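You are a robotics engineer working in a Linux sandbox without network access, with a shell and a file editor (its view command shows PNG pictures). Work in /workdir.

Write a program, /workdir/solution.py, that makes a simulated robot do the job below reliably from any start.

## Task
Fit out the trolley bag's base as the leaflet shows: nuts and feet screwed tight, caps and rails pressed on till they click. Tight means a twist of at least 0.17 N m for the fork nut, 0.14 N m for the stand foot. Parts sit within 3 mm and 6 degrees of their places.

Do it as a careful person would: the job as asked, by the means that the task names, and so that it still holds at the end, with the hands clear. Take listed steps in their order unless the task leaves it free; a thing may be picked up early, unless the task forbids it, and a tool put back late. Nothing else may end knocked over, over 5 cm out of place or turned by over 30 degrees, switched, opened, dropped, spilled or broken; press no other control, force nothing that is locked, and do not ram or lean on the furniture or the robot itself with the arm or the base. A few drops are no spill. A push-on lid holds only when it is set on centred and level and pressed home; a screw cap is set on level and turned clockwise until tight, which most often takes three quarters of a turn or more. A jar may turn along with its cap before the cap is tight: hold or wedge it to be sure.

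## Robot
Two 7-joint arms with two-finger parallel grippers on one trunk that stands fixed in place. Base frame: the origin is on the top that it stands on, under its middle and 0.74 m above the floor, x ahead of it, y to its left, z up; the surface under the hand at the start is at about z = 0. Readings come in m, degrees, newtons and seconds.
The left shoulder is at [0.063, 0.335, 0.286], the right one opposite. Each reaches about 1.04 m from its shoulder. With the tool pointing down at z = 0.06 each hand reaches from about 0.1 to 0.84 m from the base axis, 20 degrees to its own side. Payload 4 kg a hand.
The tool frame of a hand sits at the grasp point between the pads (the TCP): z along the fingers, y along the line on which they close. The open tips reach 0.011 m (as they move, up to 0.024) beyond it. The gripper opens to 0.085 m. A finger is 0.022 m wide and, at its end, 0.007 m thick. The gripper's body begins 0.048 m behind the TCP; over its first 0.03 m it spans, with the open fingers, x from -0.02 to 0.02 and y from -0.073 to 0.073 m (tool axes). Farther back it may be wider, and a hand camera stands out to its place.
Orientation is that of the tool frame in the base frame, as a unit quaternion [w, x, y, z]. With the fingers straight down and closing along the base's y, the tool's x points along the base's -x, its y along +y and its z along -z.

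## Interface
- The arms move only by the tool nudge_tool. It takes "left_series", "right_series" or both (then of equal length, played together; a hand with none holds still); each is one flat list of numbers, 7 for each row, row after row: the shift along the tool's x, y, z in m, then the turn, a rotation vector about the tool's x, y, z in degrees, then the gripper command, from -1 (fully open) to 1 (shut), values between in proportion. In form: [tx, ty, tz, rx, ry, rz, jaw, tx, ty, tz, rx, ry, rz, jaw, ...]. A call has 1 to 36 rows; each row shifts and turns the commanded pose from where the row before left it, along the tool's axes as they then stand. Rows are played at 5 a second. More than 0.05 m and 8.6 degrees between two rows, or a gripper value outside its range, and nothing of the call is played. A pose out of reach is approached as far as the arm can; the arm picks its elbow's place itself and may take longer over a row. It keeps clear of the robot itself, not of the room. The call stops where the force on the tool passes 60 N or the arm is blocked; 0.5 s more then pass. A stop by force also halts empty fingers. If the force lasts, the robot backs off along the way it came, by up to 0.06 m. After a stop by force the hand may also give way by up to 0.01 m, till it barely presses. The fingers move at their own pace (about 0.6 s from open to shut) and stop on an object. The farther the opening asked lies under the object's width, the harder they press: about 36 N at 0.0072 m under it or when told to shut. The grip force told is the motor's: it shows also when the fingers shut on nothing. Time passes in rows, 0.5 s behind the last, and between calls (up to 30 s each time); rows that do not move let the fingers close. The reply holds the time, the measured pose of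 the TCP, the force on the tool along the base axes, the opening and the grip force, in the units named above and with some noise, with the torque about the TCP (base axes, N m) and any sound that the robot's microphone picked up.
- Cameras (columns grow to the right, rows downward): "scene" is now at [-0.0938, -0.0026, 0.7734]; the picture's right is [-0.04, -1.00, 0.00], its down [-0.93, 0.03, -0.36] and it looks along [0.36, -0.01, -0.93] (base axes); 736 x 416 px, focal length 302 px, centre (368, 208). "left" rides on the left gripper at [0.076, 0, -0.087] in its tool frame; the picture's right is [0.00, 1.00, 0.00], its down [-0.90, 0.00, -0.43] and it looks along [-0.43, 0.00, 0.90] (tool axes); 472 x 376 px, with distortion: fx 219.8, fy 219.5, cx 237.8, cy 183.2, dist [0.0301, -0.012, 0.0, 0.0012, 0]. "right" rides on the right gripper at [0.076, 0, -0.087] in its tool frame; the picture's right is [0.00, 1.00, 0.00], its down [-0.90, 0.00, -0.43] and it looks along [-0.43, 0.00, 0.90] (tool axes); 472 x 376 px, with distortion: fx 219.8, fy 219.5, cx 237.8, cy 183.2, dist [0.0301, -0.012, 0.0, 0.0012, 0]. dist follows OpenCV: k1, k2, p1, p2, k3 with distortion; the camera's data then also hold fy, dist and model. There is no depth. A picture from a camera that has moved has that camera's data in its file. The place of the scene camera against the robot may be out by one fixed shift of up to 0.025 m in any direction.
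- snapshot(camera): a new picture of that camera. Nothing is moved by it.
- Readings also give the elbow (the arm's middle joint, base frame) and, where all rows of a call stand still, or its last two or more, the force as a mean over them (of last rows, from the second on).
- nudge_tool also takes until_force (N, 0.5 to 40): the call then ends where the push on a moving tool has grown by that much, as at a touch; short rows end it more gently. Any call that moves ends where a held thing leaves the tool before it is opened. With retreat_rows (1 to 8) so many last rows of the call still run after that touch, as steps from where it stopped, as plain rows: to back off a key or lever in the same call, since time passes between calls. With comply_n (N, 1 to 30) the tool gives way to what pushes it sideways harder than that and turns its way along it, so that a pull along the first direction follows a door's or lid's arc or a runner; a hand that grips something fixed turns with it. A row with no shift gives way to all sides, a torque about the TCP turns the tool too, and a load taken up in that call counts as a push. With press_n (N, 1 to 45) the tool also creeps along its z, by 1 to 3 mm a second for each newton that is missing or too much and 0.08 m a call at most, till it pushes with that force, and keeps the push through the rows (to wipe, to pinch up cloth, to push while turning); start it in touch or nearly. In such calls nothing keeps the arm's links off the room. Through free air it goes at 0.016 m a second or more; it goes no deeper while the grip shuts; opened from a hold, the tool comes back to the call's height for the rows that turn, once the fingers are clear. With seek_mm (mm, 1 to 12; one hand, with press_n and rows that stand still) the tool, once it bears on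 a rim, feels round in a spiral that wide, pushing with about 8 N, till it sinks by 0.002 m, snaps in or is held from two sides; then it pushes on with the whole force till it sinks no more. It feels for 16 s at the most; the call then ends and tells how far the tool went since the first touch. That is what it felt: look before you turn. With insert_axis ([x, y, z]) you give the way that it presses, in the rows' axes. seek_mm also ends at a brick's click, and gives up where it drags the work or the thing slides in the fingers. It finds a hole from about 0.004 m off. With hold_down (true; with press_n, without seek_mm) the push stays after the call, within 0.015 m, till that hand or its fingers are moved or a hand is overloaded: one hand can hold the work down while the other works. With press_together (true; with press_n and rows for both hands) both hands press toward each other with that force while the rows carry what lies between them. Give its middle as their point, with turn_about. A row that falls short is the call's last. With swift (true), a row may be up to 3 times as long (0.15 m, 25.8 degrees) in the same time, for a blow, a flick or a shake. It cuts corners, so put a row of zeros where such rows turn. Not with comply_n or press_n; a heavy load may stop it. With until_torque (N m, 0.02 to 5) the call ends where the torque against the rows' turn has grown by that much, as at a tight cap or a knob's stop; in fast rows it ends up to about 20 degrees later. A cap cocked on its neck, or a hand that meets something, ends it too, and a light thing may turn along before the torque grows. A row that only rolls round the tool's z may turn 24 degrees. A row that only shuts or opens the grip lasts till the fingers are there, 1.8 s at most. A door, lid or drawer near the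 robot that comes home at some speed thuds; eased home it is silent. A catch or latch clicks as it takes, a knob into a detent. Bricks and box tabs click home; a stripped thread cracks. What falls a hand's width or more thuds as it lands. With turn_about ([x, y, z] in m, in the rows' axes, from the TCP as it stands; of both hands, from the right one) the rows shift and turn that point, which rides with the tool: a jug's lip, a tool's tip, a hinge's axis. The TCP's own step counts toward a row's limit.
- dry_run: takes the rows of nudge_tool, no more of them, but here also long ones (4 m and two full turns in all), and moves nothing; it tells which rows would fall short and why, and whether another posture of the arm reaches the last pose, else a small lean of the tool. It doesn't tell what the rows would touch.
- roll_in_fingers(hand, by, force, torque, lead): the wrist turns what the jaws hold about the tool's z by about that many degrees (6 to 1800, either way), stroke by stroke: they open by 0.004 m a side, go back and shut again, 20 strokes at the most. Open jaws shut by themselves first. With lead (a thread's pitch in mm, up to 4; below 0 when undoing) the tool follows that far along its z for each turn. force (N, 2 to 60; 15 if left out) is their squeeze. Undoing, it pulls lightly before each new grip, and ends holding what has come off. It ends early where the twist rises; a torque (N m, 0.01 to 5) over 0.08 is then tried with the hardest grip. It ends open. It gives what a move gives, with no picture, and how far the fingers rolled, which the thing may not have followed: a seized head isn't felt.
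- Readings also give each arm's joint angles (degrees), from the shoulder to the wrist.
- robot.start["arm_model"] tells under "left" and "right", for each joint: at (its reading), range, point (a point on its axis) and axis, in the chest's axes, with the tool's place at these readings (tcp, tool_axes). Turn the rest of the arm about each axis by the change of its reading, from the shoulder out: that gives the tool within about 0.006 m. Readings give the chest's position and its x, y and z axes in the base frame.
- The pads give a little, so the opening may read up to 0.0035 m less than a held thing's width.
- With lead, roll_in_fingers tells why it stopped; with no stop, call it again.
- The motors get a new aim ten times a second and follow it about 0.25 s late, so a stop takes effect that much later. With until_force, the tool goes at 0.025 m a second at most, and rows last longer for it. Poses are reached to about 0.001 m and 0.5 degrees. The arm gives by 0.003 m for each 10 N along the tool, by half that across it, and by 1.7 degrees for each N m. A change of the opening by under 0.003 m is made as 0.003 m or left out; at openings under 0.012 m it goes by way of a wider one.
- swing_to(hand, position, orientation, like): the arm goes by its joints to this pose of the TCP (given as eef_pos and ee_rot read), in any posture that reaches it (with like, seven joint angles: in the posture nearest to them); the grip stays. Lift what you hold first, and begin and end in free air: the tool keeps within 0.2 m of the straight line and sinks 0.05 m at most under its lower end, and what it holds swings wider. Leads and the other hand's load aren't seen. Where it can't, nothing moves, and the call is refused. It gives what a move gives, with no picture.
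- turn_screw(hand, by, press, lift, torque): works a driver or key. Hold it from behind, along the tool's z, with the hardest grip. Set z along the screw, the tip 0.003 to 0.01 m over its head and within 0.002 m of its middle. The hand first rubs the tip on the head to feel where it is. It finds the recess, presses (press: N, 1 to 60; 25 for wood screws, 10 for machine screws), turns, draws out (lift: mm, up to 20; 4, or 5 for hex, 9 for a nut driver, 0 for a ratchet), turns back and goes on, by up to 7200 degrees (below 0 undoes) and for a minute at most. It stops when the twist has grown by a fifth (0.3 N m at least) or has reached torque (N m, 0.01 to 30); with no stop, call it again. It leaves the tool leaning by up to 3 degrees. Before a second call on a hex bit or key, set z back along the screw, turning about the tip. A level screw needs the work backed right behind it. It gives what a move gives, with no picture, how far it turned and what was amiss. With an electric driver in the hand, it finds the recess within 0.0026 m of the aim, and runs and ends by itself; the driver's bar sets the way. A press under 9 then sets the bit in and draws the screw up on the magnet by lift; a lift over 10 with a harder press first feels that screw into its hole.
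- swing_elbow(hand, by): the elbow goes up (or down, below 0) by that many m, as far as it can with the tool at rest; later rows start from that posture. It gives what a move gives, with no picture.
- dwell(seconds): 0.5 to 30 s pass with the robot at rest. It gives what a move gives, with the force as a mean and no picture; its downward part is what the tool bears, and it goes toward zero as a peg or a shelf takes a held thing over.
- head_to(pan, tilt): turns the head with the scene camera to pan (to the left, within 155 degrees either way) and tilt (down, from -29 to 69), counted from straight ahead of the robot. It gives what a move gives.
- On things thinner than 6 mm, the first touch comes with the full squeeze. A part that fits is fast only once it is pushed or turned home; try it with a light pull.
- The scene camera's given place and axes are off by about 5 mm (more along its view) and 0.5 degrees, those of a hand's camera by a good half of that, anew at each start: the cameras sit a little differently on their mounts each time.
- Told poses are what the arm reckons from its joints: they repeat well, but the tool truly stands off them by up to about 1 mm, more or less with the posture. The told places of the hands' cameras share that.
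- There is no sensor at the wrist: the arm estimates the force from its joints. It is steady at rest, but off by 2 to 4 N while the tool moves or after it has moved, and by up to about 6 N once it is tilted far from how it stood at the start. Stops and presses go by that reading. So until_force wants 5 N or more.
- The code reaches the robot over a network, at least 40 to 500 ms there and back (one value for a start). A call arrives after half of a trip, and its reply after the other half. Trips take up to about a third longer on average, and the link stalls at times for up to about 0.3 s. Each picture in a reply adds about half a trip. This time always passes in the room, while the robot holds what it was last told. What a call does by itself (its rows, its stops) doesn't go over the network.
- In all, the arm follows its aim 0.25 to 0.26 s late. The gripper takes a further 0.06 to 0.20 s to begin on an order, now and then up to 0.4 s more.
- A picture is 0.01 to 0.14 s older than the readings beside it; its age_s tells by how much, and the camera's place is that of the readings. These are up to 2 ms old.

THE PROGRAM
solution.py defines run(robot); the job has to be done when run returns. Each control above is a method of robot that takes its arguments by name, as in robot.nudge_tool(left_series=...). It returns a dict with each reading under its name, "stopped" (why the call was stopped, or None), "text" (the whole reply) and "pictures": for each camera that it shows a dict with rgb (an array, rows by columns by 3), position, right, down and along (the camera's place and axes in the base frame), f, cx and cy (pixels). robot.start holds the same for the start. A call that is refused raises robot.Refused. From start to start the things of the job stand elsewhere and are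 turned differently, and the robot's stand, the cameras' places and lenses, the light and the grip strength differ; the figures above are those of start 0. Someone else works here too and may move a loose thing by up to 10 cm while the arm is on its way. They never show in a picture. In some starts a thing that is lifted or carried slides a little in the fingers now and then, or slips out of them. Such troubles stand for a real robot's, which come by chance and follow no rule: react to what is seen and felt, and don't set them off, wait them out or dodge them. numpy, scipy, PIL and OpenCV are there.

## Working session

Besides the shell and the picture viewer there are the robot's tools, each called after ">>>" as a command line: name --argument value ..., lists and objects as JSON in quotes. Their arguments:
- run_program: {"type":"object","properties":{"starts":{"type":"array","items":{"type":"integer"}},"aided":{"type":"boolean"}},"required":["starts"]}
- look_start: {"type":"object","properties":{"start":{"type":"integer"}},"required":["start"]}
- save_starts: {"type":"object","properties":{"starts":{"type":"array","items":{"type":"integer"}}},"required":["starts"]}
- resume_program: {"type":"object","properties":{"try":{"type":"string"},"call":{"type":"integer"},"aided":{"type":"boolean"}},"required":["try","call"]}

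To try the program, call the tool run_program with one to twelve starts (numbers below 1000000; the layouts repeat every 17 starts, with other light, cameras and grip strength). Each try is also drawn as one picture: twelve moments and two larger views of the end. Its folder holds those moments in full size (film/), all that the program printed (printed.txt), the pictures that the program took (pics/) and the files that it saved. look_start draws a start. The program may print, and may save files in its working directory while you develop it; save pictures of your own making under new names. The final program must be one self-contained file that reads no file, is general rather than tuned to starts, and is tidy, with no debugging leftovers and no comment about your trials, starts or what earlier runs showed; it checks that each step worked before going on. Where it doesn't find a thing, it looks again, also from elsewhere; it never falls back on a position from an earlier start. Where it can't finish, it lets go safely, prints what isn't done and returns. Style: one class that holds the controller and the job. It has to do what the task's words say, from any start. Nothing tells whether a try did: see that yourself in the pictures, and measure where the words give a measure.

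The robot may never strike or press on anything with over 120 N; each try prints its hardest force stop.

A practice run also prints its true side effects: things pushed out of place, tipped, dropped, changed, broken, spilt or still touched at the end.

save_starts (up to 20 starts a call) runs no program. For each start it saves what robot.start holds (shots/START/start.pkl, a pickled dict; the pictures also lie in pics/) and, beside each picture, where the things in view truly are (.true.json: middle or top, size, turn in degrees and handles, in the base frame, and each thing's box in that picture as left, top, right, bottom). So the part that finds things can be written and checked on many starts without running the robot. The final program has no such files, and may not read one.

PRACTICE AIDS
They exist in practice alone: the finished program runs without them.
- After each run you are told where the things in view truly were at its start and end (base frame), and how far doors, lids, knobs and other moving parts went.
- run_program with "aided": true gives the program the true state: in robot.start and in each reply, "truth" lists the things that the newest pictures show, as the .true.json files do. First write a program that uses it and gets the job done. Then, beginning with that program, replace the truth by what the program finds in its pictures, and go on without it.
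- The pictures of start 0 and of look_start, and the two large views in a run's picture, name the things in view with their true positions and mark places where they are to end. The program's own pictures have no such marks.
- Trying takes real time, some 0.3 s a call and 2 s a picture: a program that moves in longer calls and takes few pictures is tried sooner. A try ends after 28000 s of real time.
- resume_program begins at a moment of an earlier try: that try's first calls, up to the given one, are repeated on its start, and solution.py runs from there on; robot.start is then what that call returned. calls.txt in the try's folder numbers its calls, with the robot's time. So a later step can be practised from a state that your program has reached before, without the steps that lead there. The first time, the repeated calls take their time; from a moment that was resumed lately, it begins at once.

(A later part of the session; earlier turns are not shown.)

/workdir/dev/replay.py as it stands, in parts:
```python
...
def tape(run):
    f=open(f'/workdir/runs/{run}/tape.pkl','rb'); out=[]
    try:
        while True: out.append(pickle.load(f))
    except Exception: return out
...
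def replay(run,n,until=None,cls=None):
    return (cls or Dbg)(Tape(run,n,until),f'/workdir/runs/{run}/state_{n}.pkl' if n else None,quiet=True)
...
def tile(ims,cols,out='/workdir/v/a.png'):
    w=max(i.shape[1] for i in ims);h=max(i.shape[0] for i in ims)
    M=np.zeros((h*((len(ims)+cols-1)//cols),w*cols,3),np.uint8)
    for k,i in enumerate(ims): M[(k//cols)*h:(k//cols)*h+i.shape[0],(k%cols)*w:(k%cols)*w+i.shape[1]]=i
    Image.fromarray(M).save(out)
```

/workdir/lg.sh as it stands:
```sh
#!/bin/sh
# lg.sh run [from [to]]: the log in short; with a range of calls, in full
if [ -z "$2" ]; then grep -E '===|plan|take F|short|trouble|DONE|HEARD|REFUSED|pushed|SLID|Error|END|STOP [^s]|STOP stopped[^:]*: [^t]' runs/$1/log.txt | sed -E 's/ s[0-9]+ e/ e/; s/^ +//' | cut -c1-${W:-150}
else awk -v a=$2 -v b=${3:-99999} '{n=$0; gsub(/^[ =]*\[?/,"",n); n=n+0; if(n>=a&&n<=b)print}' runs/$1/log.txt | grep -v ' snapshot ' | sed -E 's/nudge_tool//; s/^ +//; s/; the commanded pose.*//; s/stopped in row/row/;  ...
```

>>> run_program --starts '[118,135,124,152,127,128,129,130,131,132,133,134]' --aided true

```text
start 118: the program ran to its end; ended at 2025 s after 705 calls; force stops 0; side effects: none; picture: runs/030_start118/film.png
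truly, at the start (base frame, m): grab handle middle [0.391, -0.334, 0.024], turned -97.0 degrees; wheel fork middle [0.451, 0.343, 0.033], turned 176.0 degrees; trolley wheel middle [0.405, 0.235, 0.037], turned -24.0 degrees; axle pin middle [0.27, 0.358, 0.027], turned -180.0 degrees; wheel fork middle [0.33, -0.169, 0.033], turned -14.0 degrees; trolley wheel middle [0.405, -0.095, 0.037], turned -24.0 degrees; axle pin middle [0.271, -0.217, 0.027], turned 0.0 degrees; axle cap middle [0.217, 0.38, 0.026], turned 180.0 degrees; skid rail middle [0.39, 0.415, 0.018], turned -90.0 degrees; stand foot middle [0.2, 0.327, 0.04], turned 93.0 degrees; handle cap middle [0.114, 0.246, 0.008], turned 79.0 degrees; fork nut middle [0.108, -0.264, 0.012], turned 89.0 degrees; axle cap middle [0.217, -0.24, 0.026], turned 0.0 degrees; skid rail middle [0.308, 0.344, 0.018], turned -177.0 degrees; stand foot middle [0.14, -0.123, 0.04], turned -169.0 degrees; handle cap middle [0.063, -0.256, 0.007], turned -52.0 degrees
truly, at the end (base frame, m): grab handle middle [0.174, 0.07, 0.054], turned -90.0 degrees; wheel fork middle [0.279, -0.038, 0.061], turned -90.0 degrees; trolley wheel middle [0.301, 0.179, 0.072], turned -180.0 degrees; wheel fork middle [0.278, 0.178, 0.061], turned -90.0 degrees; trolley wheel middle [0.302, -0.038, 0.072], turned -180.0 degrees; axle pin middle [0.301, 0.18, 0.072], turned -180.0 degrees; fork nut middle [0.246, 0.178, 0.051], turned 135.0 degrees; axle cap middle [0.302, -0.01, 0.072], turned -179.0 degrees; skid rail middle [0.273, 0.112, 0.046], turned -90.0 degrees; stand foot middle [0.174, 0.178, 0.068], turned 68.0 degrees; handle cap middle [0.174, 0.022, 0.05], turned 77.0 degrees; fork nut middle [0.246, -0.038, 0.051],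 turned 14.0 degrees; axle cap middle [0.301, 0.15, 0.072], turned -180.0 degrees; skid rail middle [0.273, 0.028, 0.046], turned 90.0 degrees; stand foot middle [0.174, -0.038, 0.068], turned -173.0 degrees; handle cap middle [0.174, 0.118, 0.05], turned 24.0 degrees
+++++++++++++++++ 2024

start 135: the program ran to its end; ended at 1765 s after 777 calls; force stops 0; side effects: none; picture: runs/030_start135/film.png
truly, at the start (base frame, m): grab handle middle [0.391, -0.334, 0.024], turned -97.0 degrees; wheel fork middle [0.451, 0.343, 0.033], turned 176.0 degrees; trolley wheel middle [0.405, 0.235, 0.037], turned -24.0 degrees; axle pin middle [0.27, 0.358, 0.027], turned -180.0 degrees; wheel fork middle [0.33, -0.169, 0.033], turned -14.0 degrees; trolley wheel middle [0.405, -0.095, 0.037], turned -24.0 degrees; axle pin middle [0.271, -0.217, 0.027], turned 0.0 degrees; axle cap middle [0.217, 0.38, 0.026], turned 180.0 degrees; skid rail middle [0.39, 0.415, 0.018], turned -90.0 degrees; stand foot middle [0.2, 0.327, 0.04], turned 93.0 degrees; handle cap middle [0.114, 0.246, 0.008], turned 79.0 degrees; fork nut middle [0.108, -0.264, 0.012], turned 89.0 degrees; axle cap middle [0.217, -0.24, 0.026], turned 0.0 degrees; skid rail middle [0.308, 0.344, 0.018], turned -177.0 degrees; stand foot middle [0.14, -0.123, 0.04], turned -169.0 degrees; handle cap middle [0.063, -0.256, 0.007], turned -52.0 degrees
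truly, at the end (base frame, m): grab handle middle [0.174, 0.062, 0.054], turned -90.0 degrees; wheel fork middle [0.279, -0.046, 0.061], turned -90.0 degrees; trolley wheel middle [0.302, -0.046, 0.072], turned 0.0 degrees; axle pin middle [0.302, 0.172, 0.072], turned 0.0 degrees; wheel fork middle [0.279, 0.17, 0.061], turned -90.0 degrees; trolley wheel middle [0.302, 0.169, 0.072], turned 0.0 degrees; axle pin middle [0.302, -0.048, 0.072], turned 0.0 degrees; fork nut middle [0.246, 0.17, 0.051], turned -135.0 degrees; axle cap middle [0.302, -0.018, 0.072], turned -180.0 degrees; skid rail middle [0.273, 0.104, 0.046], turned -90.0 degrees; stand foot middle [0.174, 0.17, 0.068], turned 147.0 degrees; handle cap middle [0.174, 0.014, 0.05], turned -25.0 degrees; fork nut middle [0.246, -0.046, 0.051], turned 30.0 degrees; axle cap middle [0.302, 0.142, 0.072], turned -180.0 degrees; skid rail middle [0.273, 0.02, 0.046], turned 90.0 degrees; stand foot middle [0.174, -0.046, 0.068], turned -164.0 degrees
+++++++++++++++++ 1765

start 124: the program ran to its end; ended at 1573 s after 577 calls; force stops 0; side effects: none; picture: runs/030_start124/film.png
truly, at the start (base frame, m): grab handle middle [0.287, -0.386, 0.023], turned -41.0 degrees; wheel fork middle [0.492, 0.301, 0.033], turned -23.0 degrees; trolley wheel middle [0.455, 0.185, 0.037], turned -86.0 degrees; axle pin middle [0.32, 0.308, 0.027], turned -180.0 degrees; wheel fork middle [0.469, -0.306, 0.033], turned -28.0 degrees; trolley wheel middle [0.455, -0.145, 0.037], turned -86.0 degrees; axle pin middle [0.321, -0.267, 0.027], turned 0.0 degrees; axle cap middle [0.267, 0.33, 0.026], turned 180.0 degrees; skid rail middle [0.512, 0.389, 0.016], turned 108.0 degrees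; stand foot middle [0.137, 0.233, 0.031], turned 18.0 degrees; handle cap middle [0.292, 0.203, 0.016], turned 89.0 degrees; fork nut middle [0.102, -0.25, 0.008], turned -90.0 degrees; axle cap middle [0.267, -0.29, 0.026], turned 0.0 degrees; skid rail middle [0.375, 0.35, 0.018], turned -158.0 degrees; stand foot middle [0.123, -0.106, 0.031], turned -24.0 degrees; handle cap middle [0.183, -0.327, 0.016], turned -161.0 degrees
truly, at the end (base frame, m): grab handle middle [0.225, 0.021, 0.054], turned 90.0 degrees; wheel fork middle [0.33, -0.087, 0.061], turned -90.0 degrees; trolley wheel middle [0.352, -0.088, 0.072], turned 0.0 degrees; wheel fork middle [0.33, 0.128, 0.061], turned -90.0 degrees; trolley wheel middle [0.353, 0.128, 0.072], turned -180.0 degrees; fork nut middle [0.296, -0.088, 0.051], turned 3.0 degrees; axle cap middle [0.352, -0.06, 0.072], turned -180.0 degrees; skid rail middle [0.323, -0.022, 0.046], turned 90.0 degrees; stand foot middle [0.224, -0.088, 0.068], turned 13.0 degrees; handle cap middle [0.225, 0.068, 0.05], turned 60.0 degrees; fork nut middle [0.297, 0.128, 0.051], turned -116.0 degrees; axle cap middle [0.352, 0.101, 0.072], turned -180.0 degrees; skid rail middle [0.324, 0.062, 0.046], turned 90.0 degrees; stand foot middle [0.225, 0.128, 0.068], turned -11.0 degrees; handle cap middle [0.224, -0.028, 0.05], turned -112.0 degrees; lining middle [0.129, -0.706, 0.015], its own corners [[0.091, -0.736, 0.001], [0.041, -0.669, 0.001], [0.092, -0.667, 0.028], [0.211, -0.781, 0.001]], 31% lying open
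+++++++++++++++++ 1573

start 152: the program ran to its end; ended at 1762 s after 665 calls; force stops 0; side effects: none; picture: runs/030_start152/film.png
truly, at the start (base frame, m): grab handle middle [0.391, -0.334, 0.024], turned -97.0 degrees; wheel fork middle [0.451, 0.343, 0.033], turned 176.0 degrees; trolley wheel middle [0.405, 0.235, 0.037], turned -24.0 degrees; axle pin middle [0.27, 0.358, 0.027], turned -180.0 degrees; wheel fork middle [0.33, -0.169, 0.033], turned -14.0 degrees; trolley wheel middle [0.405, -0.095, 0.037], turned -24.0 degrees; axle pin middle [0.271, -0.217, 0.027], turned 0.0 degrees; axle cap middle [0.217, 0.38, 0.026], turned 180.0 degrees; skid rail middle [0.39, 0.415, 0.018], turned -90.0 degrees; stand foot middle [0.2, 0.327, 0.04], turned 93.0 degrees; handle cap middle [0.114, 0.246, 0.008], turned 79.0 degrees; fork nut middle [0.108, -0.264, 0.012], turned 89.0 degrees; axle cap middle [0.217, -0.24, 0.026], turned 0.0 degrees; skid rail middle [0.308, 0.344, 0.018], turned -177.0 degrees; stand foot middle [0.14, -0.123, 0.04], turned -169.0 degrees; handle cap middle [0.063, -0.256, 0.007], turned -52.0 degrees
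truly, at the end (base frame, m): grab handle middle [0.173, 0.069, 0.054], turned -90.0 degrees; wheel fork middle [0.278, -0.038, 0.061], turned -90.0 degrees; trolley wheel middle [0.301, -0.039, 0.072], turned 180.0 degrees; wheel fork middle [0.278, 0.177, 0.061], turned -90.0 degrees; trolley wheel middle [0.301, 0.176, 0.072], turned 180.0 degrees; axle pin middle [0.301, 0.179, 0.072], turned 180.0 degrees; fork nut middle [0.245, 0.177, 0.051], turned -104.0 degrees; skid rail middle [0.272, 0.111, 0.046], turned -90.0 degrees; stand foot middle [0.173, 0.177, 0.068], turned 139.0 degrees; handle cap middle [0.173, 0.021, 0.05], turned 47.0 degrees; fork nut middle [0.245, -0.039, 0.051], turned 50.0 degrees; axle cap middle [0.301, 0.149, 0.072], turned 180.0 degrees; skid rail middle [0.272, 0.027, 0.046], turned 90.0 degrees; stand foot middle [0.173, -0.039, 0.068], turned -150.0 degrees; handle cap middle [0.173, 0.117, 0.05], turned -12.0 degrees; lining middle [0.079, -0.656, 0.015], its own corners [[0.041, -0.686, 0.001], [-0.009, -0.619, 0.001], [0.042, -0.617, 0.028], [0.161, -0.731, 0.001]], 31% lying open
+++++++++++++++++ 1762

start 127: the program ran to its end; ended at 1407 s after 561 calls; force stops 0; side effects: none; picture: runs/030_start127/film.png
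truly, at the start (base frame, m): grab handle middle [0.377, -0.271, 0.025], turned 97.0 degrees; wheel fork middle [0.437, 0.355, 0.033], turned -90.0 degrees; trolley wheel middle [0.455, 0.285, 0.037], turned -61.0 degrees; axle pin middle [0.32, 0.408, 0.027], turned -180.0 degrees; wheel fork middle [0.458, -0.118, 0.033], turned -90.0 degrees; trolley wheel middle [0.455, -0.045, 0.037], turned -62.0 degrees; axle pin middle [0.32, -0.168, 0.027], turned 0.0 degrees; fork nut middle [0.151, 0.299, 0.008], turned 98.0 degrees; axle cap middle [0.267, 0.43, 0.026], turned 180.0 degrees; skid rail middle [0.395, 0.487, 0.018], turned 133.0 degrees; stand foot middle [0.132, 0.373, 0.016], turned -90.0 degrees; handle cap middle [0.231, 0.512, 0.008], turned 175.0 degrees; fork nut middle [0.134, -0.212, 0.008], turned 150.0 degrees; axle cap middle [0.267, -0.19, 0.026], turned 0.0 degrees; skid rail middle [0.44, 0.415, 0.018], turned -90.0 degrees; stand foot middle [0.252, -0.075, 0.04], turned 130.0 degrees
truly, at the end (base frame, m): grab handle middle [0.377, -0.272, 0.025], turned 97.0 degrees; wheel fork middle [0.332, 0.012, 0.065], turned -90.0 degrees; trolley wheel middle [0.356, 0.013, 0.074], turned -180.0 degrees; axle pin middle [0.356, 0.011, 0.074], turned 0.0 degrees; wheel fork middle [0.332, 0.229, 0.065], turned -90.0 degrees; trolley wheel middle [0.356, 0.229, 0.074], turned -179.0 degrees; axle pin middle [0.356, 0.231, 0.074], turned 180.0 degrees; fork nut middle [0.299, 0.012, 0.057], turned 71.0 degrees; axle cap middle [0.356, 0.04, 0.074], turned -180.0 degrees; skid rail middle [0.395, 0.487, 0.018], turned 133.0 degrees; stand foot middle [0.132, 0.373, 0.016], turned -90.0 degrees; handle cap middle [0.231, 0.512, 0.008], turned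 175.0 degrees; fork nut middle [0.298, 0.228, 0.057], turned -178.0 degrees; axle cap middle [0.356, 0.201, 0.074], turned 180.0 degrees; skid rail middle [0.44, 0.415, 0.018], turned -90.0 degrees; stand foot middle [0.324, 0.121, 0.073], turned 132.0 degrees
++++++++++------- 1407

start 128: the program ran to its end; ended at 1541 s after 574 calls; force stops 0; side effects: none; picture: runs/030_start128/film.png
truly, at the start (base frame, m): grab handle middle [0.408, -0.375, 0.024], turned 132.0 degrees; wheel fork middle [0.437, 0.255, 0.033], turned -90.0 degrees; trolley wheel middle [0.455, 0.185, 0.037], turned -27.0 degrees; axle pin middle [0.32, 0.308, 0.027], turned -180.0 degrees; wheel fork middle [0.439, -0.231, 0.033], turned 36.0 degrees; trolley wheel middle [0.455, -0.145, 0.037], turned -28.0 degrees; axle pin middle [0.321, -0.267, 0.027], turned 0.0 degrees; fork nut middle [0.236, 0.208, 0.017], turned 138.0 degrees; axle cap middle [0.267, 0.33, 0.026], turned 180.0 degrees; skid rail middle [0.393, 0.384, 0.018], turned 71.0 degrees; stand foot middle [0.181, 0.215, 0.04], turned -113.0 degrees; handle cap middle [0.133, 0.188, 0.007], turned -9.0 degrees; fork nut middle [0.125, -0.248, 0.008], turned 93.0 degrees; axle cap middle [0.267, -0.29, 0.026], turned 0.0 degrees; skid rail middle [0.398, 0.312, 0.018], turned 84.0 degrees; stand foot middle [0.125, -0.14, 0.031], turned 39.0 degrees
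truly, at the end (base frame, m): grab handle middle [0.224, 0.02, 0.054], turned -90.0 degrees; wheel fork middle [0.329, -0.088, 0.061], turned -90.0 degrees; trolley wheel middle [0.351, -0.089, 0.072], turned 180.0 degrees; axle pin middle [0.352, 0.13, 0.072], turned 180.0 degrees; wheel fork middle [0.329, 0.128, 0.061], turned -90.0 degrees; trolley wheel middle [0.352, 0.128, 0.072], turned 180.0 degrees; axle pin middle [0.351, -0.09, 0.072], turned 0.0 degrees; fork nut middle [0.296, 0.128, 0.051], turned 90.0 degrees; axle cap middle [0.352, 0.1, 0.072], turned 180.0 degrees; skid rail middle [0.323, -0.022, 0.046], turned 90.0 degrees; stand foot middle [0.224, -0.088, 0.068], turned 170.0 degrees; handle cap middle [0.224, 0.068, 0.05], turned 78.0 degrees; fork nut middle [0.296, -0.088, 0.051], turned 54.0 degrees; axle cap middle [0.352, -0.06, 0.072], turned 0.0 degrees; skid rail middle [0.323, 0.062, 0.046], turned 90.0 degrees; stand foot middle [0.224, 0.128, 0.068], turned 121.0 degrees
+++++++++++++++++ 1541

start 129: the program ran to its end; ended at 1617 s after 665 calls; force stops 0; side effects: none; picture: runs/030_start129/film.png
truly, at the start (base frame, m): grab handle middle [0.469, -0.377, 0.024], turned 102.0 degrees; wheel fork middle [0.309, 0.242, 0.033], turned -92.0 degrees; trolley wheel middle [0.455, 0.185, 0.037], turned -8.0 degrees; axle pin middle [0.32, 0.308, 0.027], turned -180.0 degrees; wheel fork middle [0.437, -0.215, 0.033], turned -90.0 degrees; trolley wheel middle [0.455, -0.145, 0.037], turned -8.0 degrees; axle pin middle [0.321, -0.267, 0.027], turned 0.0 degrees; fork nut middle [0.291, 0.387, 0.017], turned -120.0 degrees; axle cap middle [0.267, 0.33, 0.026], turned 180.0 degrees; skid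 rail middle [0.351, 0.406, 0.017], turned -165.0 degrees; stand foot middle [0.189, 0.358, 0.04], turned 163.0 degrees; handle cap middle [0.158, 0.285, 0.008], turned -60.0 degrees; fork nut middle [0.205, -0.342, 0.017], turned 118.0 degrees; axle cap middle [0.267, -0.29, 0.026], turned 0.0 degrees; skid rail middle [0.421, 0.318, 0.018], turned 92.0 degrees; stand foot middle [0.265, -0.237, 0.04], turned 26.0 degrees
truly, at the end (base frame, m): grab handle middle [0.224, 0.019, 0.054], turned -90.0 degrees; wheel fork middle [0.329, -0.089, 0.061], turned -90.0 degrees; trolley wheel middle [0.352, 0.127, 0.072], turned 180.0 degrees; axle pin middle [0.352, -0.091, 0.072], turned 0.0 degrees; wheel fork middle [0.329, 0.127, 0.061], turned -90.0 degrees; trolley wheel middle [0.352, -0.088, 0.072], turned 180.0 degrees; axle pin middle [0.352, 0.129, 0.072], turned 180.0 degrees; fork nut middle [0.296, -0.089, 0.051], turned -120.0 degrees; axle cap middle [0.352, -0.061, 0.072], turned -180.0 degrees; skid rail middle [0.323, -0.023, 0.046], turned 90.0 degrees; stand foot middle [0.224, -0.089, 0.068], turned -128.0 degrees; handle cap middle [0.224, -0.029, 0.05], turned -13.0 degrees; fork nut middle [0.296, 0.127, 0.051], turned -143.0 degrees; axle cap middle [0.352, 0.099, 0.072], turned 180.0 degrees; skid rail middle [0.323, 0.061, 0.046], turned 90.0 degrees; stand foot middle [0.224, 0.127, 0.068], turned 79.0 degrees
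+++++++++++++++++ 1617

start 130: the program ran to its end; ended at 1889 s after 667 calls; force stops 0; side effects: none; picture: runs/030_start130/film.png
truly, at the start (base frame, m): grab handle middle [0.437, -0.24, 0.026], turned -146.0 degrees; wheel fork middle [0.33, 0.469, 0.03], turned 165.0 degrees; trolley wheel middle [0.405, 0.235, 0.037], turned -93.0 degrees; axle pin middle [0.27, 0.358, 0.027], turned -180.0 degrees; wheel fork middle [0.317, -0.321, 0.031], turned -75.0 degrees; trolley wheel middle [0.405, -0.095, 0.037], turned -93.0 degrees; axle pin middle [0.271, -0.217, 0.027], turned 0.0 degrees; axle cap middle [0.217, 0.38, 0.026], turned 180.0 degrees; skid rail middle [0.435, 0.448, 0.018], turned -122.0 degrees; stand foot middle [-0.001, 0.425, 0.031], turned -12.0 degrees; handle cap middle [0.222, 0.234, 0.016], turned -133.0 degrees; fork nut middle [0.162, -0.384, 0.008], turned 26.0 degrees; axle cap middle [0.217, -0.24, 0.026], turned 0.0 degrees; skid rail middle [0.454, 0.369, 0.018], turned 109.0 degrees; stand foot middle [0.02, -0.127, 0.031], turned -178.0 degrees; handle cap middle [0.177, -0.283, 0.016], turned 25.0 degrees
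truly, at the end (base frame, m): grab handle middle [0.174, 0.071, 0.054], turned -90.0 degrees; wheel fork middle [0.278, -0.038, 0.061], turned -90.0 degrees; trolley wheel middle [0.301, -0.039, 0.072], turned -180.0 degrees; axle pin middle [0.301, -0.04, 0.072], turned -180.0 degrees; wheel fork middle [0.28, 0.178, 0.061], turned -90.0 degrees; trolley wheel middle [0.302, 0.178, 0.072], turned 180.0 degrees; fork nut middle [0.246, 0.178, 0.051], turned 18.0 degrees; axle cap middle [0.301, -0.011, 0.072], turned -180.0 degrees; skid rail middle [0.273, 0.112, 0.046], turned 90.0 degrees; stand foot middle [0.174, -0.038, 0.068], turned -140.0 degrees; handle cap middle [0.174, 0.022, 0.05], turned -152.0 degrees; fork nut middle [0.246, -0.038, 0.051], turned 137.0 degrees; axle cap middle [0.302, 0.15, 0.072], turned 180.0 degrees; skid rail middle [0.273, 0.028, 0.046], turned 90.0 degrees; stand foot middle [0.174, 0.178, 0.068], turned -119.0 degrees; handle cap middle [0.174, 0.118, 0.05], turned -29.0 degrees
+++++++++++++++++ 1889

start 131: the program ran to its end; ended at 1829 s after 699 calls; force stops 0; side effects: none; picture: runs/030_start131/film.png
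truly, at the start (base frame, m): grab handle middle [0.382, -0.22, 0.026], turned 4.0 degrees; wheel fork middle [0.387, 0.305, 0.033], turned -90.0 degrees; trolley wheel middle [0.405, 0.235, 0.037], turned -40.0 degrees; axle pin middle [0.27, 0.358, 0.027], turned -180.0 degrees; wheel fork middle [0.329, -0.342, 0.029], turned -69.0 degrees; trolley wheel middle [0.405, -0.095, 0.037], turned -40.0 degrees; axle pin middle [0.271, -0.217, 0.027], turned 0.0 degrees; fork nut middle [0.017, 0.41, 0.008], turned -50.0 degrees; axle cap middle [0.217, 0.38, 0.026], turned 180.0 degrees; skid rail middle [0.458, 0.449, 0.017], turned -105.0 degrees; stand foot middle [0.206, 0.436, 0.04], turned -147.0 degrees; handle cap middle [0.235, 0.297, 0.016], turned 65.0 degrees; fork nut middle [0.097, -0.203, 0.008], turned 59.0 degrees; axle cap middle [0.217, -0.24, 0.026], turned 0.0 degrees; skid rail middle [0.39, 0.365, 0.018], turned -90.0 degrees; stand foot middle [0.148, -0.136, 0.04], turned -57.0 degrees
truly, at the end (base frame, m): grab handle middle [0.174, 0.07, 0.054], turned -90.0 degrees; wheel fork middle [0.279, -0.039, 0.061], turned -90.0 degrees; trolley wheel middle [0.302, -0.038, 0.072], turned -180.0 degrees; axle pin middle [0.302, -0.04, 0.072], turned -180.0 degrees; wheel fork middle [0.278, 0.177, 0.061], turned -90.0 degrees; trolley wheel middle [0.301, 0.177, 0.072], turned -180.0 degrees; fork nut middle [0.245, -0.038, 0.051], turned 155.0 degrees; axle cap middle [0.302, -0.011, 0.072], turned -180.0 degrees; skid rail middle [0.272, 0.028, 0.046], turned -90.0 degrees; stand foot middle [0.173, -0.038, 0.068], turned 152.0 degrees; handle cap middle [0.173, 0.118, 0.05], turned 33.0 degrees; fork nut middle [0.245, 0.178, 0.051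], turned 25.0 degrees; axle cap middle [0.301, 0.15, 0.072], turned -180.0 degrees; skid rail middle [0.272, 0.112, 0.046], turned -90.0 degrees; stand foot middle [0.173, 0.178, 0.068], turned -16.0 degrees; handle cap middle [0.173, 0.022, 0.05], turned 178.0 degrees
+++++++++++++++++ 1829

start 132: the program ran to its end; ended at 2000 s after 885 calls; force stops 0; side effects: none; picture: runs/030_start132/film.png
truly, at the start (base frame, m): grab handle middle [0.412, -0.335, 0.026], turned 23.0 degrees; wheel fork middle [0.404, 0.164, 0.033], turned -98.0 degrees; trolley wheel middle [0.455, 0.085, 0.037], turned 5.0 degrees; axle pin middle [0.32, 0.208, 0.027], turned -180.0 degrees; wheel fork middle [0.407, -0.482, 0.03], turned -44.0 degrees; trolley wheel middle [0.455, -0.245, 0.037], turned 5.0 degrees; axle pin middle [0.32, -0.368, 0.027], turned 0.0 degrees; fork nut middle [0.238, 0.152, 0.017], turned 88.0 degrees; axle cap middle [0.267, 0.23, 0.026], turned 180.0 degrees; skid rail middle [0.342, 0.324, 0.009], turned -82.0 degrees; stand foot middle [0.084, 0.082, 0.031], turned 105.0 degrees; handle cap middle [0.217, 0.285, 0.016], turned -10.0 degrees; fork nut middle [0.225, -0.407, 0.017], turned 26.0 degrees; axle cap middle [0.267, -0.39, 0.026], turned 0.0 degrees; skid rail middle [0.44, 0.215, 0.018], turned -90.0 degrees; stand foot middle [0.271, -0.287, 0.04], turned 153.0 degrees
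truly, at the end (base frame, m): grab handle middle [0.224, -0.08, 0.054], turned 90.0 degrees; wheel fork middle [0.33, 0.028, 0.061], turned -90.0 degrees; trolley wheel middle [0.352, 0.027, 0.072], turned 180.0 degrees; wheel fork middle [0.329, -0.188, 0.061], turned -91.0 degrees; trolley wheel middle [0.352, -0.187, 0.072], turned 179.0 degrees; fork nut middle [0.297, 0.028, 0.051], turned 74.0 degrees; axle cap middle [0.352, -0.16, 0.072], turned -1.0 degrees; skid rail middle [0.323, -0.038, 0.046], turned -90.0 degrees; stand foot middle [0.224, -0.188, 0.068], turned 91.0 degrees; handle cap middle [0.224, -0.032, 0.05], turned -21.0 degrees; fork nut middle [0.296, -0.188, 0.051], turned 1.0 degrees; axle cap middle [0.352, 0.0, 0.072], turned 0.0 degrees; skid rail middle [0.323, -0.122, 0.046], turned 90.0 degrees; stand foot middle [0.225, 0.028, 0.068], turned 95.0 degrees; handle cap middle [0.224, -0.128, 0.05], turned -89.0 degrees; lining middle [0.129, -0.806, 0.015], its own corners [[0.091, -0.836, 0.001], [0.041, -0.769, 0.001], [0.091, -0.767, 0.028], [0.211, -0.881, 0.001]], 31% lying open
+++++++++++++++++ 2000

start 133: the program ran to its end; ended at 1712 s after 573 calls; force stops 0; side effects: none; picture: runs/030_start133/film.png
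truly, at the start (base frame, m): grab handle middle [0.393, -0.115, 0.026], turned -59.0 degrees; wheel fork middle [0.437, 0.455, 0.033], turned -90.0 degrees; trolley wheel middle [0.455, 0.385, 0.037], turned -46.0 degrees; axle pin middle [0.32, 0.508, 0.027], turned -180.0 degrees; wheel fork middle [0.484, -0.044, 0.033], turned -163.0 degrees; trolley wheel middle [0.455, 0.055, 0.037], turned -46.0 degrees; axle pin middle [0.32, -0.067, 0.027], turned 0.0 degrees; fork nut middle [0.258, 0.574, 0.017], turned -92.0 degrees; axle cap middle [0.267, 0.53, 0.026], turned 180.0 degrees; skid rail middle [0.435, 0.599, 0.018], turned 101.0 degrees; stand foot middle [0.238, 0.446, 0.04], turned -50.0 degrees; fork nut middle [0.117, -0.098, 0.008], turned -173.0 degrees; axle cap middle [0.267, -0.09, 0.026], turned 0.0 degrees; skid rail middle [0.44, 0.515, 0.018], turned -90.0 degrees; stand foot middle [0.272, 0.008, 0.04], turned 66.0 degrees; handle cap middle [0.186, -0.144, 0.016], turned 79.0 degrees
truly, at the end (base frame, m): grab handle middle [0.223, 0.221, 0.054], turned 90.0 degrees; wheel fork middle [0.329, 0.329, 0.061], turned -90.0 degrees; trolley wheel middle [0.352, 0.329, 0.072], turned 180.0 degrees; axle pin middle [0.351, 0.111, 0.072], turned 0.0 degrees; wheel fork middle [0.329, 0.113, 0.061], turned -90.0 degrees; trolley wheel middle [0.351, 0.114, 0.072], turned 180.0 degrees; axle pin middle [0.352, 0.33, 0.072], turned 180.0 degrees; fork nut middle [0.296, 0.113, 0.051], turned -85.0 degrees; axle cap middle [0.352, 0.141, 0.072], turned 0.0 degrees; skid rail middle [0.323, 0.179, 0.046], turned 90.0 degrees; stand foot middle [0.224, 0.113, 0.068], turned -112.0 degrees; handle cap middle [0.224, 0.173, 0.05], turned 2.0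 degrees; fork nut middle [0.296, 0.329, 0.051], turned -36.0 degrees; axle cap middle [0.352, 0.301, 0.072], turned 180.0 degrees; skid rail middle [0.323, 0.263, 0.046], turned -90.0 degrees; stand foot middle [0.224, 0.329, 0.068], turned 148.0 degrees
+++++++++++++++++ 1712

start 134: the program ran to its end; ended at 1585 s after 607 calls; force stops 0; side effects: none; picture: runs/030_start134/film.png
truly, at the start (base frame, m): grab handle middle [0.405, -0.276, 0.026], turned 176.0 degrees; wheel fork middle [0.387, 0.305, 0.033], turned -90.0 degrees; trolley wheel middle [0.405, 0.235, 0.037], turned 3.0 degrees; axle pin middle [0.27, 0.358, 0.027], turned -180.0 degrees; wheel fork middle [0.352, -0.211, 0.033], turned -86.0 degrees; trolley wheel middle [0.405, -0.095, 0.037], turned 3.0 degrees; axle pin middle [0.271, -0.217, 0.027], turned 0.0 degrees; fork nut middle [0.08, 0.237, 0.008], turned -49.0 degrees; axle cap middle [0.217, 0.38, 0.026], turned 180.0 degrees; skid rail middle [0.305, 0.453, 0.017], turned -157.0 degrees; stand foot middle [0.175, 0.302, 0.04], turned 91.0 degrees; fork nut middle [0.133, -0.2, 0.017], turned 107.0 degrees; axle cap middle [0.217, -0.24, 0.026], turned 0.0 degrees; skid rail middle [0.402, 0.404, 0.018], turned -134.0 degrees; stand foot middle [0.215, -0.182, 0.04], turned 2.0 degrees; handle cap middle [0.009, -0.22, 0.007], turned 33.0 degrees
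truly, at the end (base frame, m): grab handle middle [0.173, 0.07, 0.054], turned -90.0 degrees; wheel fork middle [0.279, -0.039, 0.061], turned -90.0 degrees; trolley wheel middle [0.301, -0.038, 0.072], turned -180.0 degrees; axle pin middle [0.301, -0.04, 0.072], turned -180.0 degrees; wheel fork middle [0.279, 0.177, 0.061], turned -90.0 degrees; trolley wheel middle [0.302, 0.177, 0.072], turned -180.0 degrees; fork nut middle [0.245, -0.039, 0.051], turned -63.0 degrees; axle cap middle [0.301, -0.011, 0.072], turned -180.0 degrees; skid rail middle [0.272, 0.027, 0.046], turned 90.0 degrees; stand foot middle [0.173, -0.039, 0.068], turned 45.0 degrees; handle cap middle [0.173, 0.021, 0.05], turned 49.0 degrees; fork nut middle [0.245, 0.177, 0.051], turned 90.0 degrees; axle cap middle [0.302, 0.149, 0.072], turned -180.0 degrees; skid rail middle [0.272, 0.111, 0.046], turned 90.0 degrees; stand foot middle [0.173, 0.177, 0.068], turned 77.0 degrees; handle cap middle [0.173, 0.117, 0.05], turned 65.0 degrees
+++++++++++++++++ 1585
```

```bash
cd /workdir && python3 bad.py 030 | cut -c1-220
```

```text
030_start118
   fork nut L: [76]l48 stage s20 s19 s19 s19 s20 s10 c0
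   fork nut R: [121]l21 stage [143]l23 stage notake [149]l30 stage [171]l s6 c0
   axle pin R: [293]r5 notake [300]l21 stage [323]l notake [329]l5 s-1 c-0
   stand foot L: [458]r notake [465]r s5 c0
030_start124
   handle cap R: [537]l notake [548]l s1 snap c0
030_start127
   stand foot L: [345]r T:doesn't get down to it slid [380]r T:the pan isn't where it [391]r T:the pan isn't where it [401]r T:the pan isn't where it [416]r T:the pan isn't where it [425]r T:the pan isn't where it [434]r
030_start128
   wheel fork L: [27]r STOP T:slipped out of the fin [38]r s-0 c0
030_start129
   fork nut L: [75]l s18 s8 c0
   fork nut R: [107]l8 stage STOP T:slipped out of the fin [131]l6 notake [145]l19 stage slid [167]T:the pan isn't where it [175]l s16 s6 STOP c0!fast NO [203]s1 c0
030_start130
   fork nut L: [76]l15 stage thud T:slipped out of the fin [89]l15 stage [114]l s6 c0
   skid rail R: [508]l slid T:lies askew between the [538]l slid slid s2 snap c-0
030_start131
   wheel fork L: [27]r9 s19 s15 s14 s11 slid s3 s3 s25 s4 s21 s21 s4 s10 s9 s9 s10 s9 T:doesn't go into its pl slid [110]r s0 c0
   fork nut R: [188]r7 stage notake [194]l30 stage [228]l s6 c0
030_start132
   wheel fork L: [26]r STOP T:slipped out of the fin [37]r s0 c-0
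   wheel fork R: [63]r7 STOP T:slipped out of the fin [76]r15 stage [98]r s0 c0
   fork nut L: [122]r thud T:slipped out of the fin [136]r s6 c0
   axle pin L: [264]r slid s50 s49 s2 c0
   skid rail L: [488]l STOP T:slipped out of the fin [502]r notake [514]l stage [537]l STOP T:slipped out of the fin [556]l s2 snap c-0
   skid rail R: [586]l stage [608]l stage slid T:lies askew between the [636]l stage notake [640]r s8 s7 s7 s7 s8 s7 s7 s7 s7 s7 s7 s7 s7 s7 s7 s7 T:doesn't go into its pl [729]r notake [736]r stage [757]r s4 snap c-0
030_start133
   handle cap L: [478]r8 stage notake [495]r s2 snap c0
030_start134
   wheel fork R: [50]l notake [60]l s1 c0
   grab handle L: [484]l notake [493]l notake [502]r s0 c-0
030_start135
   fork nut R: [105]l21 stage [127]l33 stage notake [134]l30 stage slid [156]l notake [179]l s5 c0
   axle cap L: [312]l s-1 s-2 s-2 s-2 s-2 s-1 s-2 snap c69
   stand foot R: [533]l s12 s12 s4 c0
   skid rail R: [593]l s6 s-1 snap c-0
   handle cap L: [648]l23 stage [672]l slid s11 s4 snap c0
   handle cap R: [701]r15 stage thud T:slipped out of the fin [722]r30 stage slid [748]r s1 snap c-0
030_start152
   fork nut L: [76]l49 notake [94]l49 slid s7 STOP c8!fast NO [119]s6 c0
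   axle pin R: [288]l18 notake [293]l15 s-1 c0
   skid rail L: [464]l notake [480]l s3 snap c-0
```

```bash
cd /workdir && W=190 ./lg.sh 030_start127 340 400; tail -20 runs/030_start127/log.txt | cut -c1-200
```

```text
340 t974   l[352.4  14.  137.1] l0 y-90 w84.8 F[1 1 0]
341 t977  {'until_force': 6} l[352.3  14.8  82.7] l0 y-90 w84.8 F[-1  1  0]
342 t978   l[352.3  14.8  82.7] l0 y-90 w72.0 F[-1  1  0]
343 t983   l[352.6  13.9  83.7] l0 y-90 w68.9 F[-1 -2  2] HEARD: SNAP
[343] confirm 0.0689 True
344 t984   l[352.6  15.2  82.4] l0 y-90 w84.8 F[1 1 0]
345 t986   l[352.4  14.4 137.7] l0 y-90 w84.8 F[1 1 0]
=== [345] t986 cpu86 stand foot L try 1
[345] plan right stand foot[252 -75  40]z1.00 s2367 e0.73 g1.4 cost2.5 lean1 w31 open47 rest None
346 t987   r[ 269.9 -580.   330. ] l0 y150 w50.4 F[ 1 -1  0]
347 t988   l[352.4  14.6 165.8] l0 y-90 w84.8 F[0 1 0]
348 t994 swing_to  l[269.8 579.8 329.7] l0 y30 w84.8 F[-1  0 -1] dq87 off9
349 t999 swing_to  r[ 208.4 -101.7  176.2] l1 y-148 w50.4 F[0 0 1] dq97 off4
350 t1000   r[ 208.8 -102.2  146.1] l1 y-148 w50.4 F[1 2 1]
352 t1002   r[251.8 -75.4 145.7] l0 y-148 w50.4 F[1 0 1]
353 t1003   r[250.8 -75.1 115.6] l0 y-148 w50.4 F[ 1 -1  2]
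[354]   - stand foot[252 -75  41]z1.00 s2333 e0.82 g1.4
[354]   + stand foot[252 -75  40]z1.00 s4846 e0.78 g0.8 true-est [ 0.1 -0.  -0.3] yaw130.0 tilt0
[354] again right stand foot[252 -75  40]z1.00 s4846 e0.78 g0.8 cost2.3 lean0 w31 open47 rest None
355 t1006   r[251.8 -75.2 115.8] l0 y-144 w47.3 F[1 0 0]
356 t1008  {'until_force': 6} r[252.  -75.1  60.4] l0 y-144 w47.3 F[1 2 0]
357 t1010   r[251.7 -75.2  60.9] l0 y-144 w31.6 F[1 1 1]
358 t1012   r[252.  -74.7 177.2] l0 y-144 w28.8 F[ 2  0 -1] H[ 1.2  0.9 25.6]t1
[358] take True
359 t1013   r[251.7 -75.  207.1] l0 y-144 w28.8 F[1 0 1] H[ 1.2  0.5 25.5]t1
360 t1016 swing_to  r[187.8 193.1 206.6] l0 y-135 w28.8 F[1 0 2] dq42 off0 H[ 1.1  0.7 26. ]t1
361 t1017   r[187.6 193.2 176.3] l0 y-135 w28.8 F[3 1 1] H[ 1.4  0.6 25.7]t1
[362]   held share [0.22 0.15 0.53 0.33 0.13 0.12] 195.8608
[362]   held [0. 0. 0.] [0. 0. 0.] true-est [  0.5  -1.3 -25.7] yaw141.0 tilt1
[362]   pan share 0.9295 340.2112
[362]   pan [289.5 120.7  37.1] [0.03 0.01 0.02]
363 t1020   r[223.8 228.2 176.3] l0 y-135 w28.8 F[ 1 -2  1] H[ 1.2  0.7 25.7]t1
364 t1021   r[222.8 229.5 116.6] l0 y-135 w28.8 F[-2 -5 20] H[ 2.2  0.3 24. ]t0
[364] trouble the right hand doesn't get down to its work
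365 t1023   r[223.  228.6 165.7] l0 y-135 w28.3 F[ 1  2 -1] H[-0.4 -0.2 24.1]t4
366 t1024   r[222.9 229.  176.4] l0 y-135 w28.3 F[2 0 0] H[ 0.  -0.  23.8]t4
367 t1025   r[223.2 228.3 207.2] l0 y-135 w28.3 F[1 0 0] H[ 0.   0.4 24.6]t4
368 t1026 swing_to  r[351.1 120.5 207.1] l0 y-150 w28.3 F[ 2  1 -1] dq16 off2 H[-0.4 -0.2 24.5]t5
369 t1028   r[351.2 120.5 176.3] l0 y-150 w28.3 F[3 0 2] H[-0.4 -0.1 23.7]t5
[370]   held share [0.21 0.15 0.72 0.52] 173.2890
[370]   SLID [-3.8 -0.  23.1] [-0.05 -6.   -0.  ] true-est [ 0.1 -0.  -0.5] yaw129.0 tilt4
371 t1030   r[351.1 120.3 231.3] l0 y-150 w28.3 F[1 0 0] H[-0.  -0.4  1.5]t4
372 t1031 swing_to  r[320.3 124.3 230. ] l6 y-150 w28.3 F[2 2 0] dq8 off1 H[-0.5  0.2  1.3]t2
373 t1032   r[320.4 124.3 199.4] l6 y-150 w28.3 F[1 0 2] H[ 0.1 -0.5  0.8]t2
[374]   held share [0.74 0.74] 170.0985
[374]   held [0.  0.  0.2] [-0.01 -0.12  0.  ] true-est [-0.5 -0.8 -0.5] yaw129.0 tilt2
375 t1034   r[320.3 124.2 199.7] l6 y-150 w28.3 F[1 0 2] H[-0.6  0.2  0.8]t2
376 t1035   r[320.8 124.1 150.9] l6 y-150 w28.3 F[1 1 1] H[-0.3 -0.3  0. ]t2
377 t1037  {'until_force': 6} r[320.7 124.4 118.4] l6 y-150 w28.3 F[ 1 -1  2] H[-0.1 -0.2  0.5]t2 STOP row 9: touch
378 t1038  {'until_force': 6} r[320.8 124.5 118.4] l6 y-150 w28.3 F[ 1 -1  2] H[-0.  -0.1  0.5]t2 STOP row 2: touch
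379 t1040   r[320.8 124.4 118.1] l6 y-150 w47.6 F[ 1 -1  1]
380 t1041   r[317.4 129.7 173. ] l6 y-150 w47.6 F[2 0 1]
=== [380] t1041 cpu90 stand foot L try 2
[380] plan right stand foot[323 121  68]z1.00 s0 e1.00 ginf cost0.6 lean0 w31 open47 rest None
381 t1043   r[317.6 129.7 172.7] l6 y-150 w50.4 F[2 0 1]
382 t1044   r[317.2 129.6 177.1] l6 y-150 w50.4 F[2 0 1]
383 t1046 swing_to  r[272.5 120.6 175.9] l0 y180 w50.4 F[1 1 1] dq29 off2
384 t1047   r[273.  121.5 145.8] l0 y180 w50.4 F[0 0 1]
[385]   - stand foot[323 121  68]z1.00 s0 e1.00 ginf
[385]   + stand foot[324 122  68]z1.00 s1697 e0.38 g0.8 true-est [-0.1 -0.6  4.9] yaw132.0 tilt4
[385]   + skid rail[418 -29  18]z0.00 s393 e0.70 g1.2 true-est [ 22.3 444.3   0.2] yaw-90.0 tilt0
[385]   + handle cap[392  22  39]z0.00 s249 e0.74 g1.0 true-est [-161.3  490.1  -30.6] yaw175.0 tilt90
[385] again right stand foot[324 122  68]z1.00 s1697 e0.38 g0.8 cost2.3 lean1 w31 open47 rest None
386 t1050   r[325.4 120.1 143.7] l1 y-180 w50.4 F[ 1 -1  2]
388 t1051   r[324.7 120.2 177. ] l1 y-180 w50.4 F[2 0 1]
389 t1055 swing_to  r[ 490.9 -291.9  268.3] l1 y165 w50.4 F[ 1  0 -1] dq54 off1
390 t1058 swing_to  r[ 269.3 -580.   329.5] l0 y150 w50.4 F[3 0 2] dq49 off8
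[391] trouble the pan isn't where it was
=== [391] t1058 cpu91 stand foot L try 3
[392] plan right stand foot[325 122  68]z1.00 s422 e0.84 g2.8 cost2.6 lean0 w31 open47 rest None
393 t1061   r[ 269.8 -580.   329.5] l0 y150 w50.4 F[3 0 2]
394 t1064 swing_to  r[ 479.5 -274.7  265.8] l1 y-107 w50.4 F[ 1 -1  1] dq54 off0
395 t1068 swing_to  r[275.3 125.2 175.8] l0 y-3 w50.4 F[2 0 1] dq53 off2
396 t1069   r[275.4 125.1 146.4] l0 y-4 w50.4 F[1 1 1]
398 t1070   r[275.8 124.9 176.8] l0 y-4 w50.4 F[2 0 0]
399 t1074 swing_to  r[ 479.4 -275.7  266.4] l0 y-107 w50.4 F[0 1 3] dq56 off1
400 t1077 swing_to  r[ 270.  -579.7  329.5] l0 y150 w50.4 F[2 0 1] dq50 off8
   [556] trouble the pan isn't where it was
Setback at the stand foot: the pan isn't where it was.
=== [556] t1396 cpu109 stand foot L try 20
557 t0 snapshot {'camera': 'scene'}
   [557]   - handle cap[275 221  45]z-0.00 s108 e0.72 g1.7
558 t1402 swing_to  l[280.7 147.8 180. ] l0 y-120 w84.8 F[ 2 -1 -2] dq80 off4
559 t0 snapshot {'camera': 'left'}
560 t1407 swing_to  l[269.9 579.7 330.1] l0 y30 w84.8 F[-1  0 -1] dq78 off9
561 t0 snapshot {'camera': 'scene'}
   [561] trouble the pan isn't where it was
Setback at the stand foot: the pan isn't where it was.
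Not done: the stand foot on the left.
Not done: the stand foot on the right.
Not done: the skid rail on the left.
Not done: the skid rail on the right.
Not done: the grab handle.
Not done: the handle cap on the left.
Not done: the handle cap on the right.
   [561] END cpu 110.2337
t1407 cpu110
```

```bash
cd /workdir && cat > dev/x5.py <<'EOF'
exec(open('/workdir/dev/replay.py').read())
run='030_start127'; T=tape(run)
for n,nm,k,r in T:
    if 361<=n<=372 and not isinstance(r,str):
        tr=r.get('truth')
        print(n,nm,[(t['name'][:9],np.round(np.array(t.get('centre',[0,0,0]))*1000).astype(int).tolist(),t.get('tilt')) for t in tr if any(w in t['name'] for w in ('fork','foot')) and t['centre'][2]>.045])
ims=[]
for n,nm,k,r in T:
    if n in (362,370,374,385,387,559) and not isinstance(r,str):
        for c,p in r['pictures'].items():
            ims.append(cv2.imdecode(p['rgb'],-1)); print(n,c)
tile(ims,3)
EOF
python3 dev/x5.py 2>&1 | cut -c1-300
```

```text
361 nudge_tool [('wheel for', [329, 12, 61], 0), ('wheel for', [329, 229, 61], 0), ('fork nut', [296, 13, 51], 0), ('fork nut', [296, 229, 51], 0), ('stand foo', [188, 192, 130], 1)]
362 snapshot [('wheel for', [329, 12, 61], 0), ('wheel for', [329, 229, 61], 0), ('fork nut', [296, 13, 51], 0), ('fork nut', [296, 229, 51], 0), ('stand foo', [188, 192, 130], 1)]
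363 nudge_tool [('wheel for', [329, 12, 61], 0), ('wheel for', [329, 229, 61], 0), ('fork nut', [296, 13, 51], 0), ('fork nut', [296, 229, 51], 0), ('stand foo', [224, 227, 130], 1)]
364 nudge_tool [('wheel for', [329, 12, 61], 0), ('wheel for', [329, 229, 61], 0), ('fork nut', [296, 12, 51], 0), ('fork nut', [296, 228, 51], 0), ('stand foo', [224, 228, 72], 0)]
365 nudge_tool [('wheel for', [332, 12, 65], 4), ('wheel for', [332, 229, 65], 4), ('fork nut', [299, 12, 57], 4), ('fork nut', [298, 228, 57], 4), ('stand foo', [223, 229, 121], 4)]
366 nudge_tool [('wheel for', [332, 12, 65], 4), ('wheel for', [332, 229, 65], 4), ('fork nut', [299, 12, 57], 4), ('fork nut', [298, 228, 57], 4), ('stand foo', [223, 229, 132], 4)]
367 nudge_tool [('wheel for', [332, 12, 65], 4), ('wheel for', [332, 229, 65], 4), ('fork nut', [299, 12, 57], 4), ('fork nut', [298, 228, 57], 4), ('stand foo', [223, 228, 162], 4)]
368 swing_to [('wheel for', [332, 12, 65], 4), ('wheel for', [332, 229, 65], 4), ('fork nut', [299, 12, 57], 4), ('fork nut', [298, 228, 57], 4), ('stand foo', [351, 121, 162], 5)]
369 nudge_tool [('wheel for', [332, 12, 65], 4), ('wheel for', [332, 229, 65], 4), ('fork nut', [299, 12, 57], 4), ('fork nut', [298, 228, 57], 4), ('stand foo', [351, 121, 132], 5)]
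370 snapshot [('wheel for', [332, 12, 65], 4), ('wheel for', [332, 229, 65], 4), ('fork nut', [299, 12, 57], 4), ('fork nut', [298, 228, 57], 4), ('stand foo', [351, 121, 132], 4)]
371 nudge_tool [('wheel for', [332, 12, 65], 4), ('wheel for', [332, 229, 65], 4), ('fork nut', [299, 12, 57], 4), ('fork nut', [298, 228, 57], 4), ('stand foo', [351, 121, 186], 4)]
372 swing_to [('wheel for', [332, 12, 65], 4), ('wheel for', [332, 229, 65], 4), ('fork nut', [299, 12, 57], 4), ('fork nut', [298, 228, 57], 4), ('stand foo', [322, 121, 185], 2)]
362 right
370 right
374 right
385 right
387 right
559 left
```

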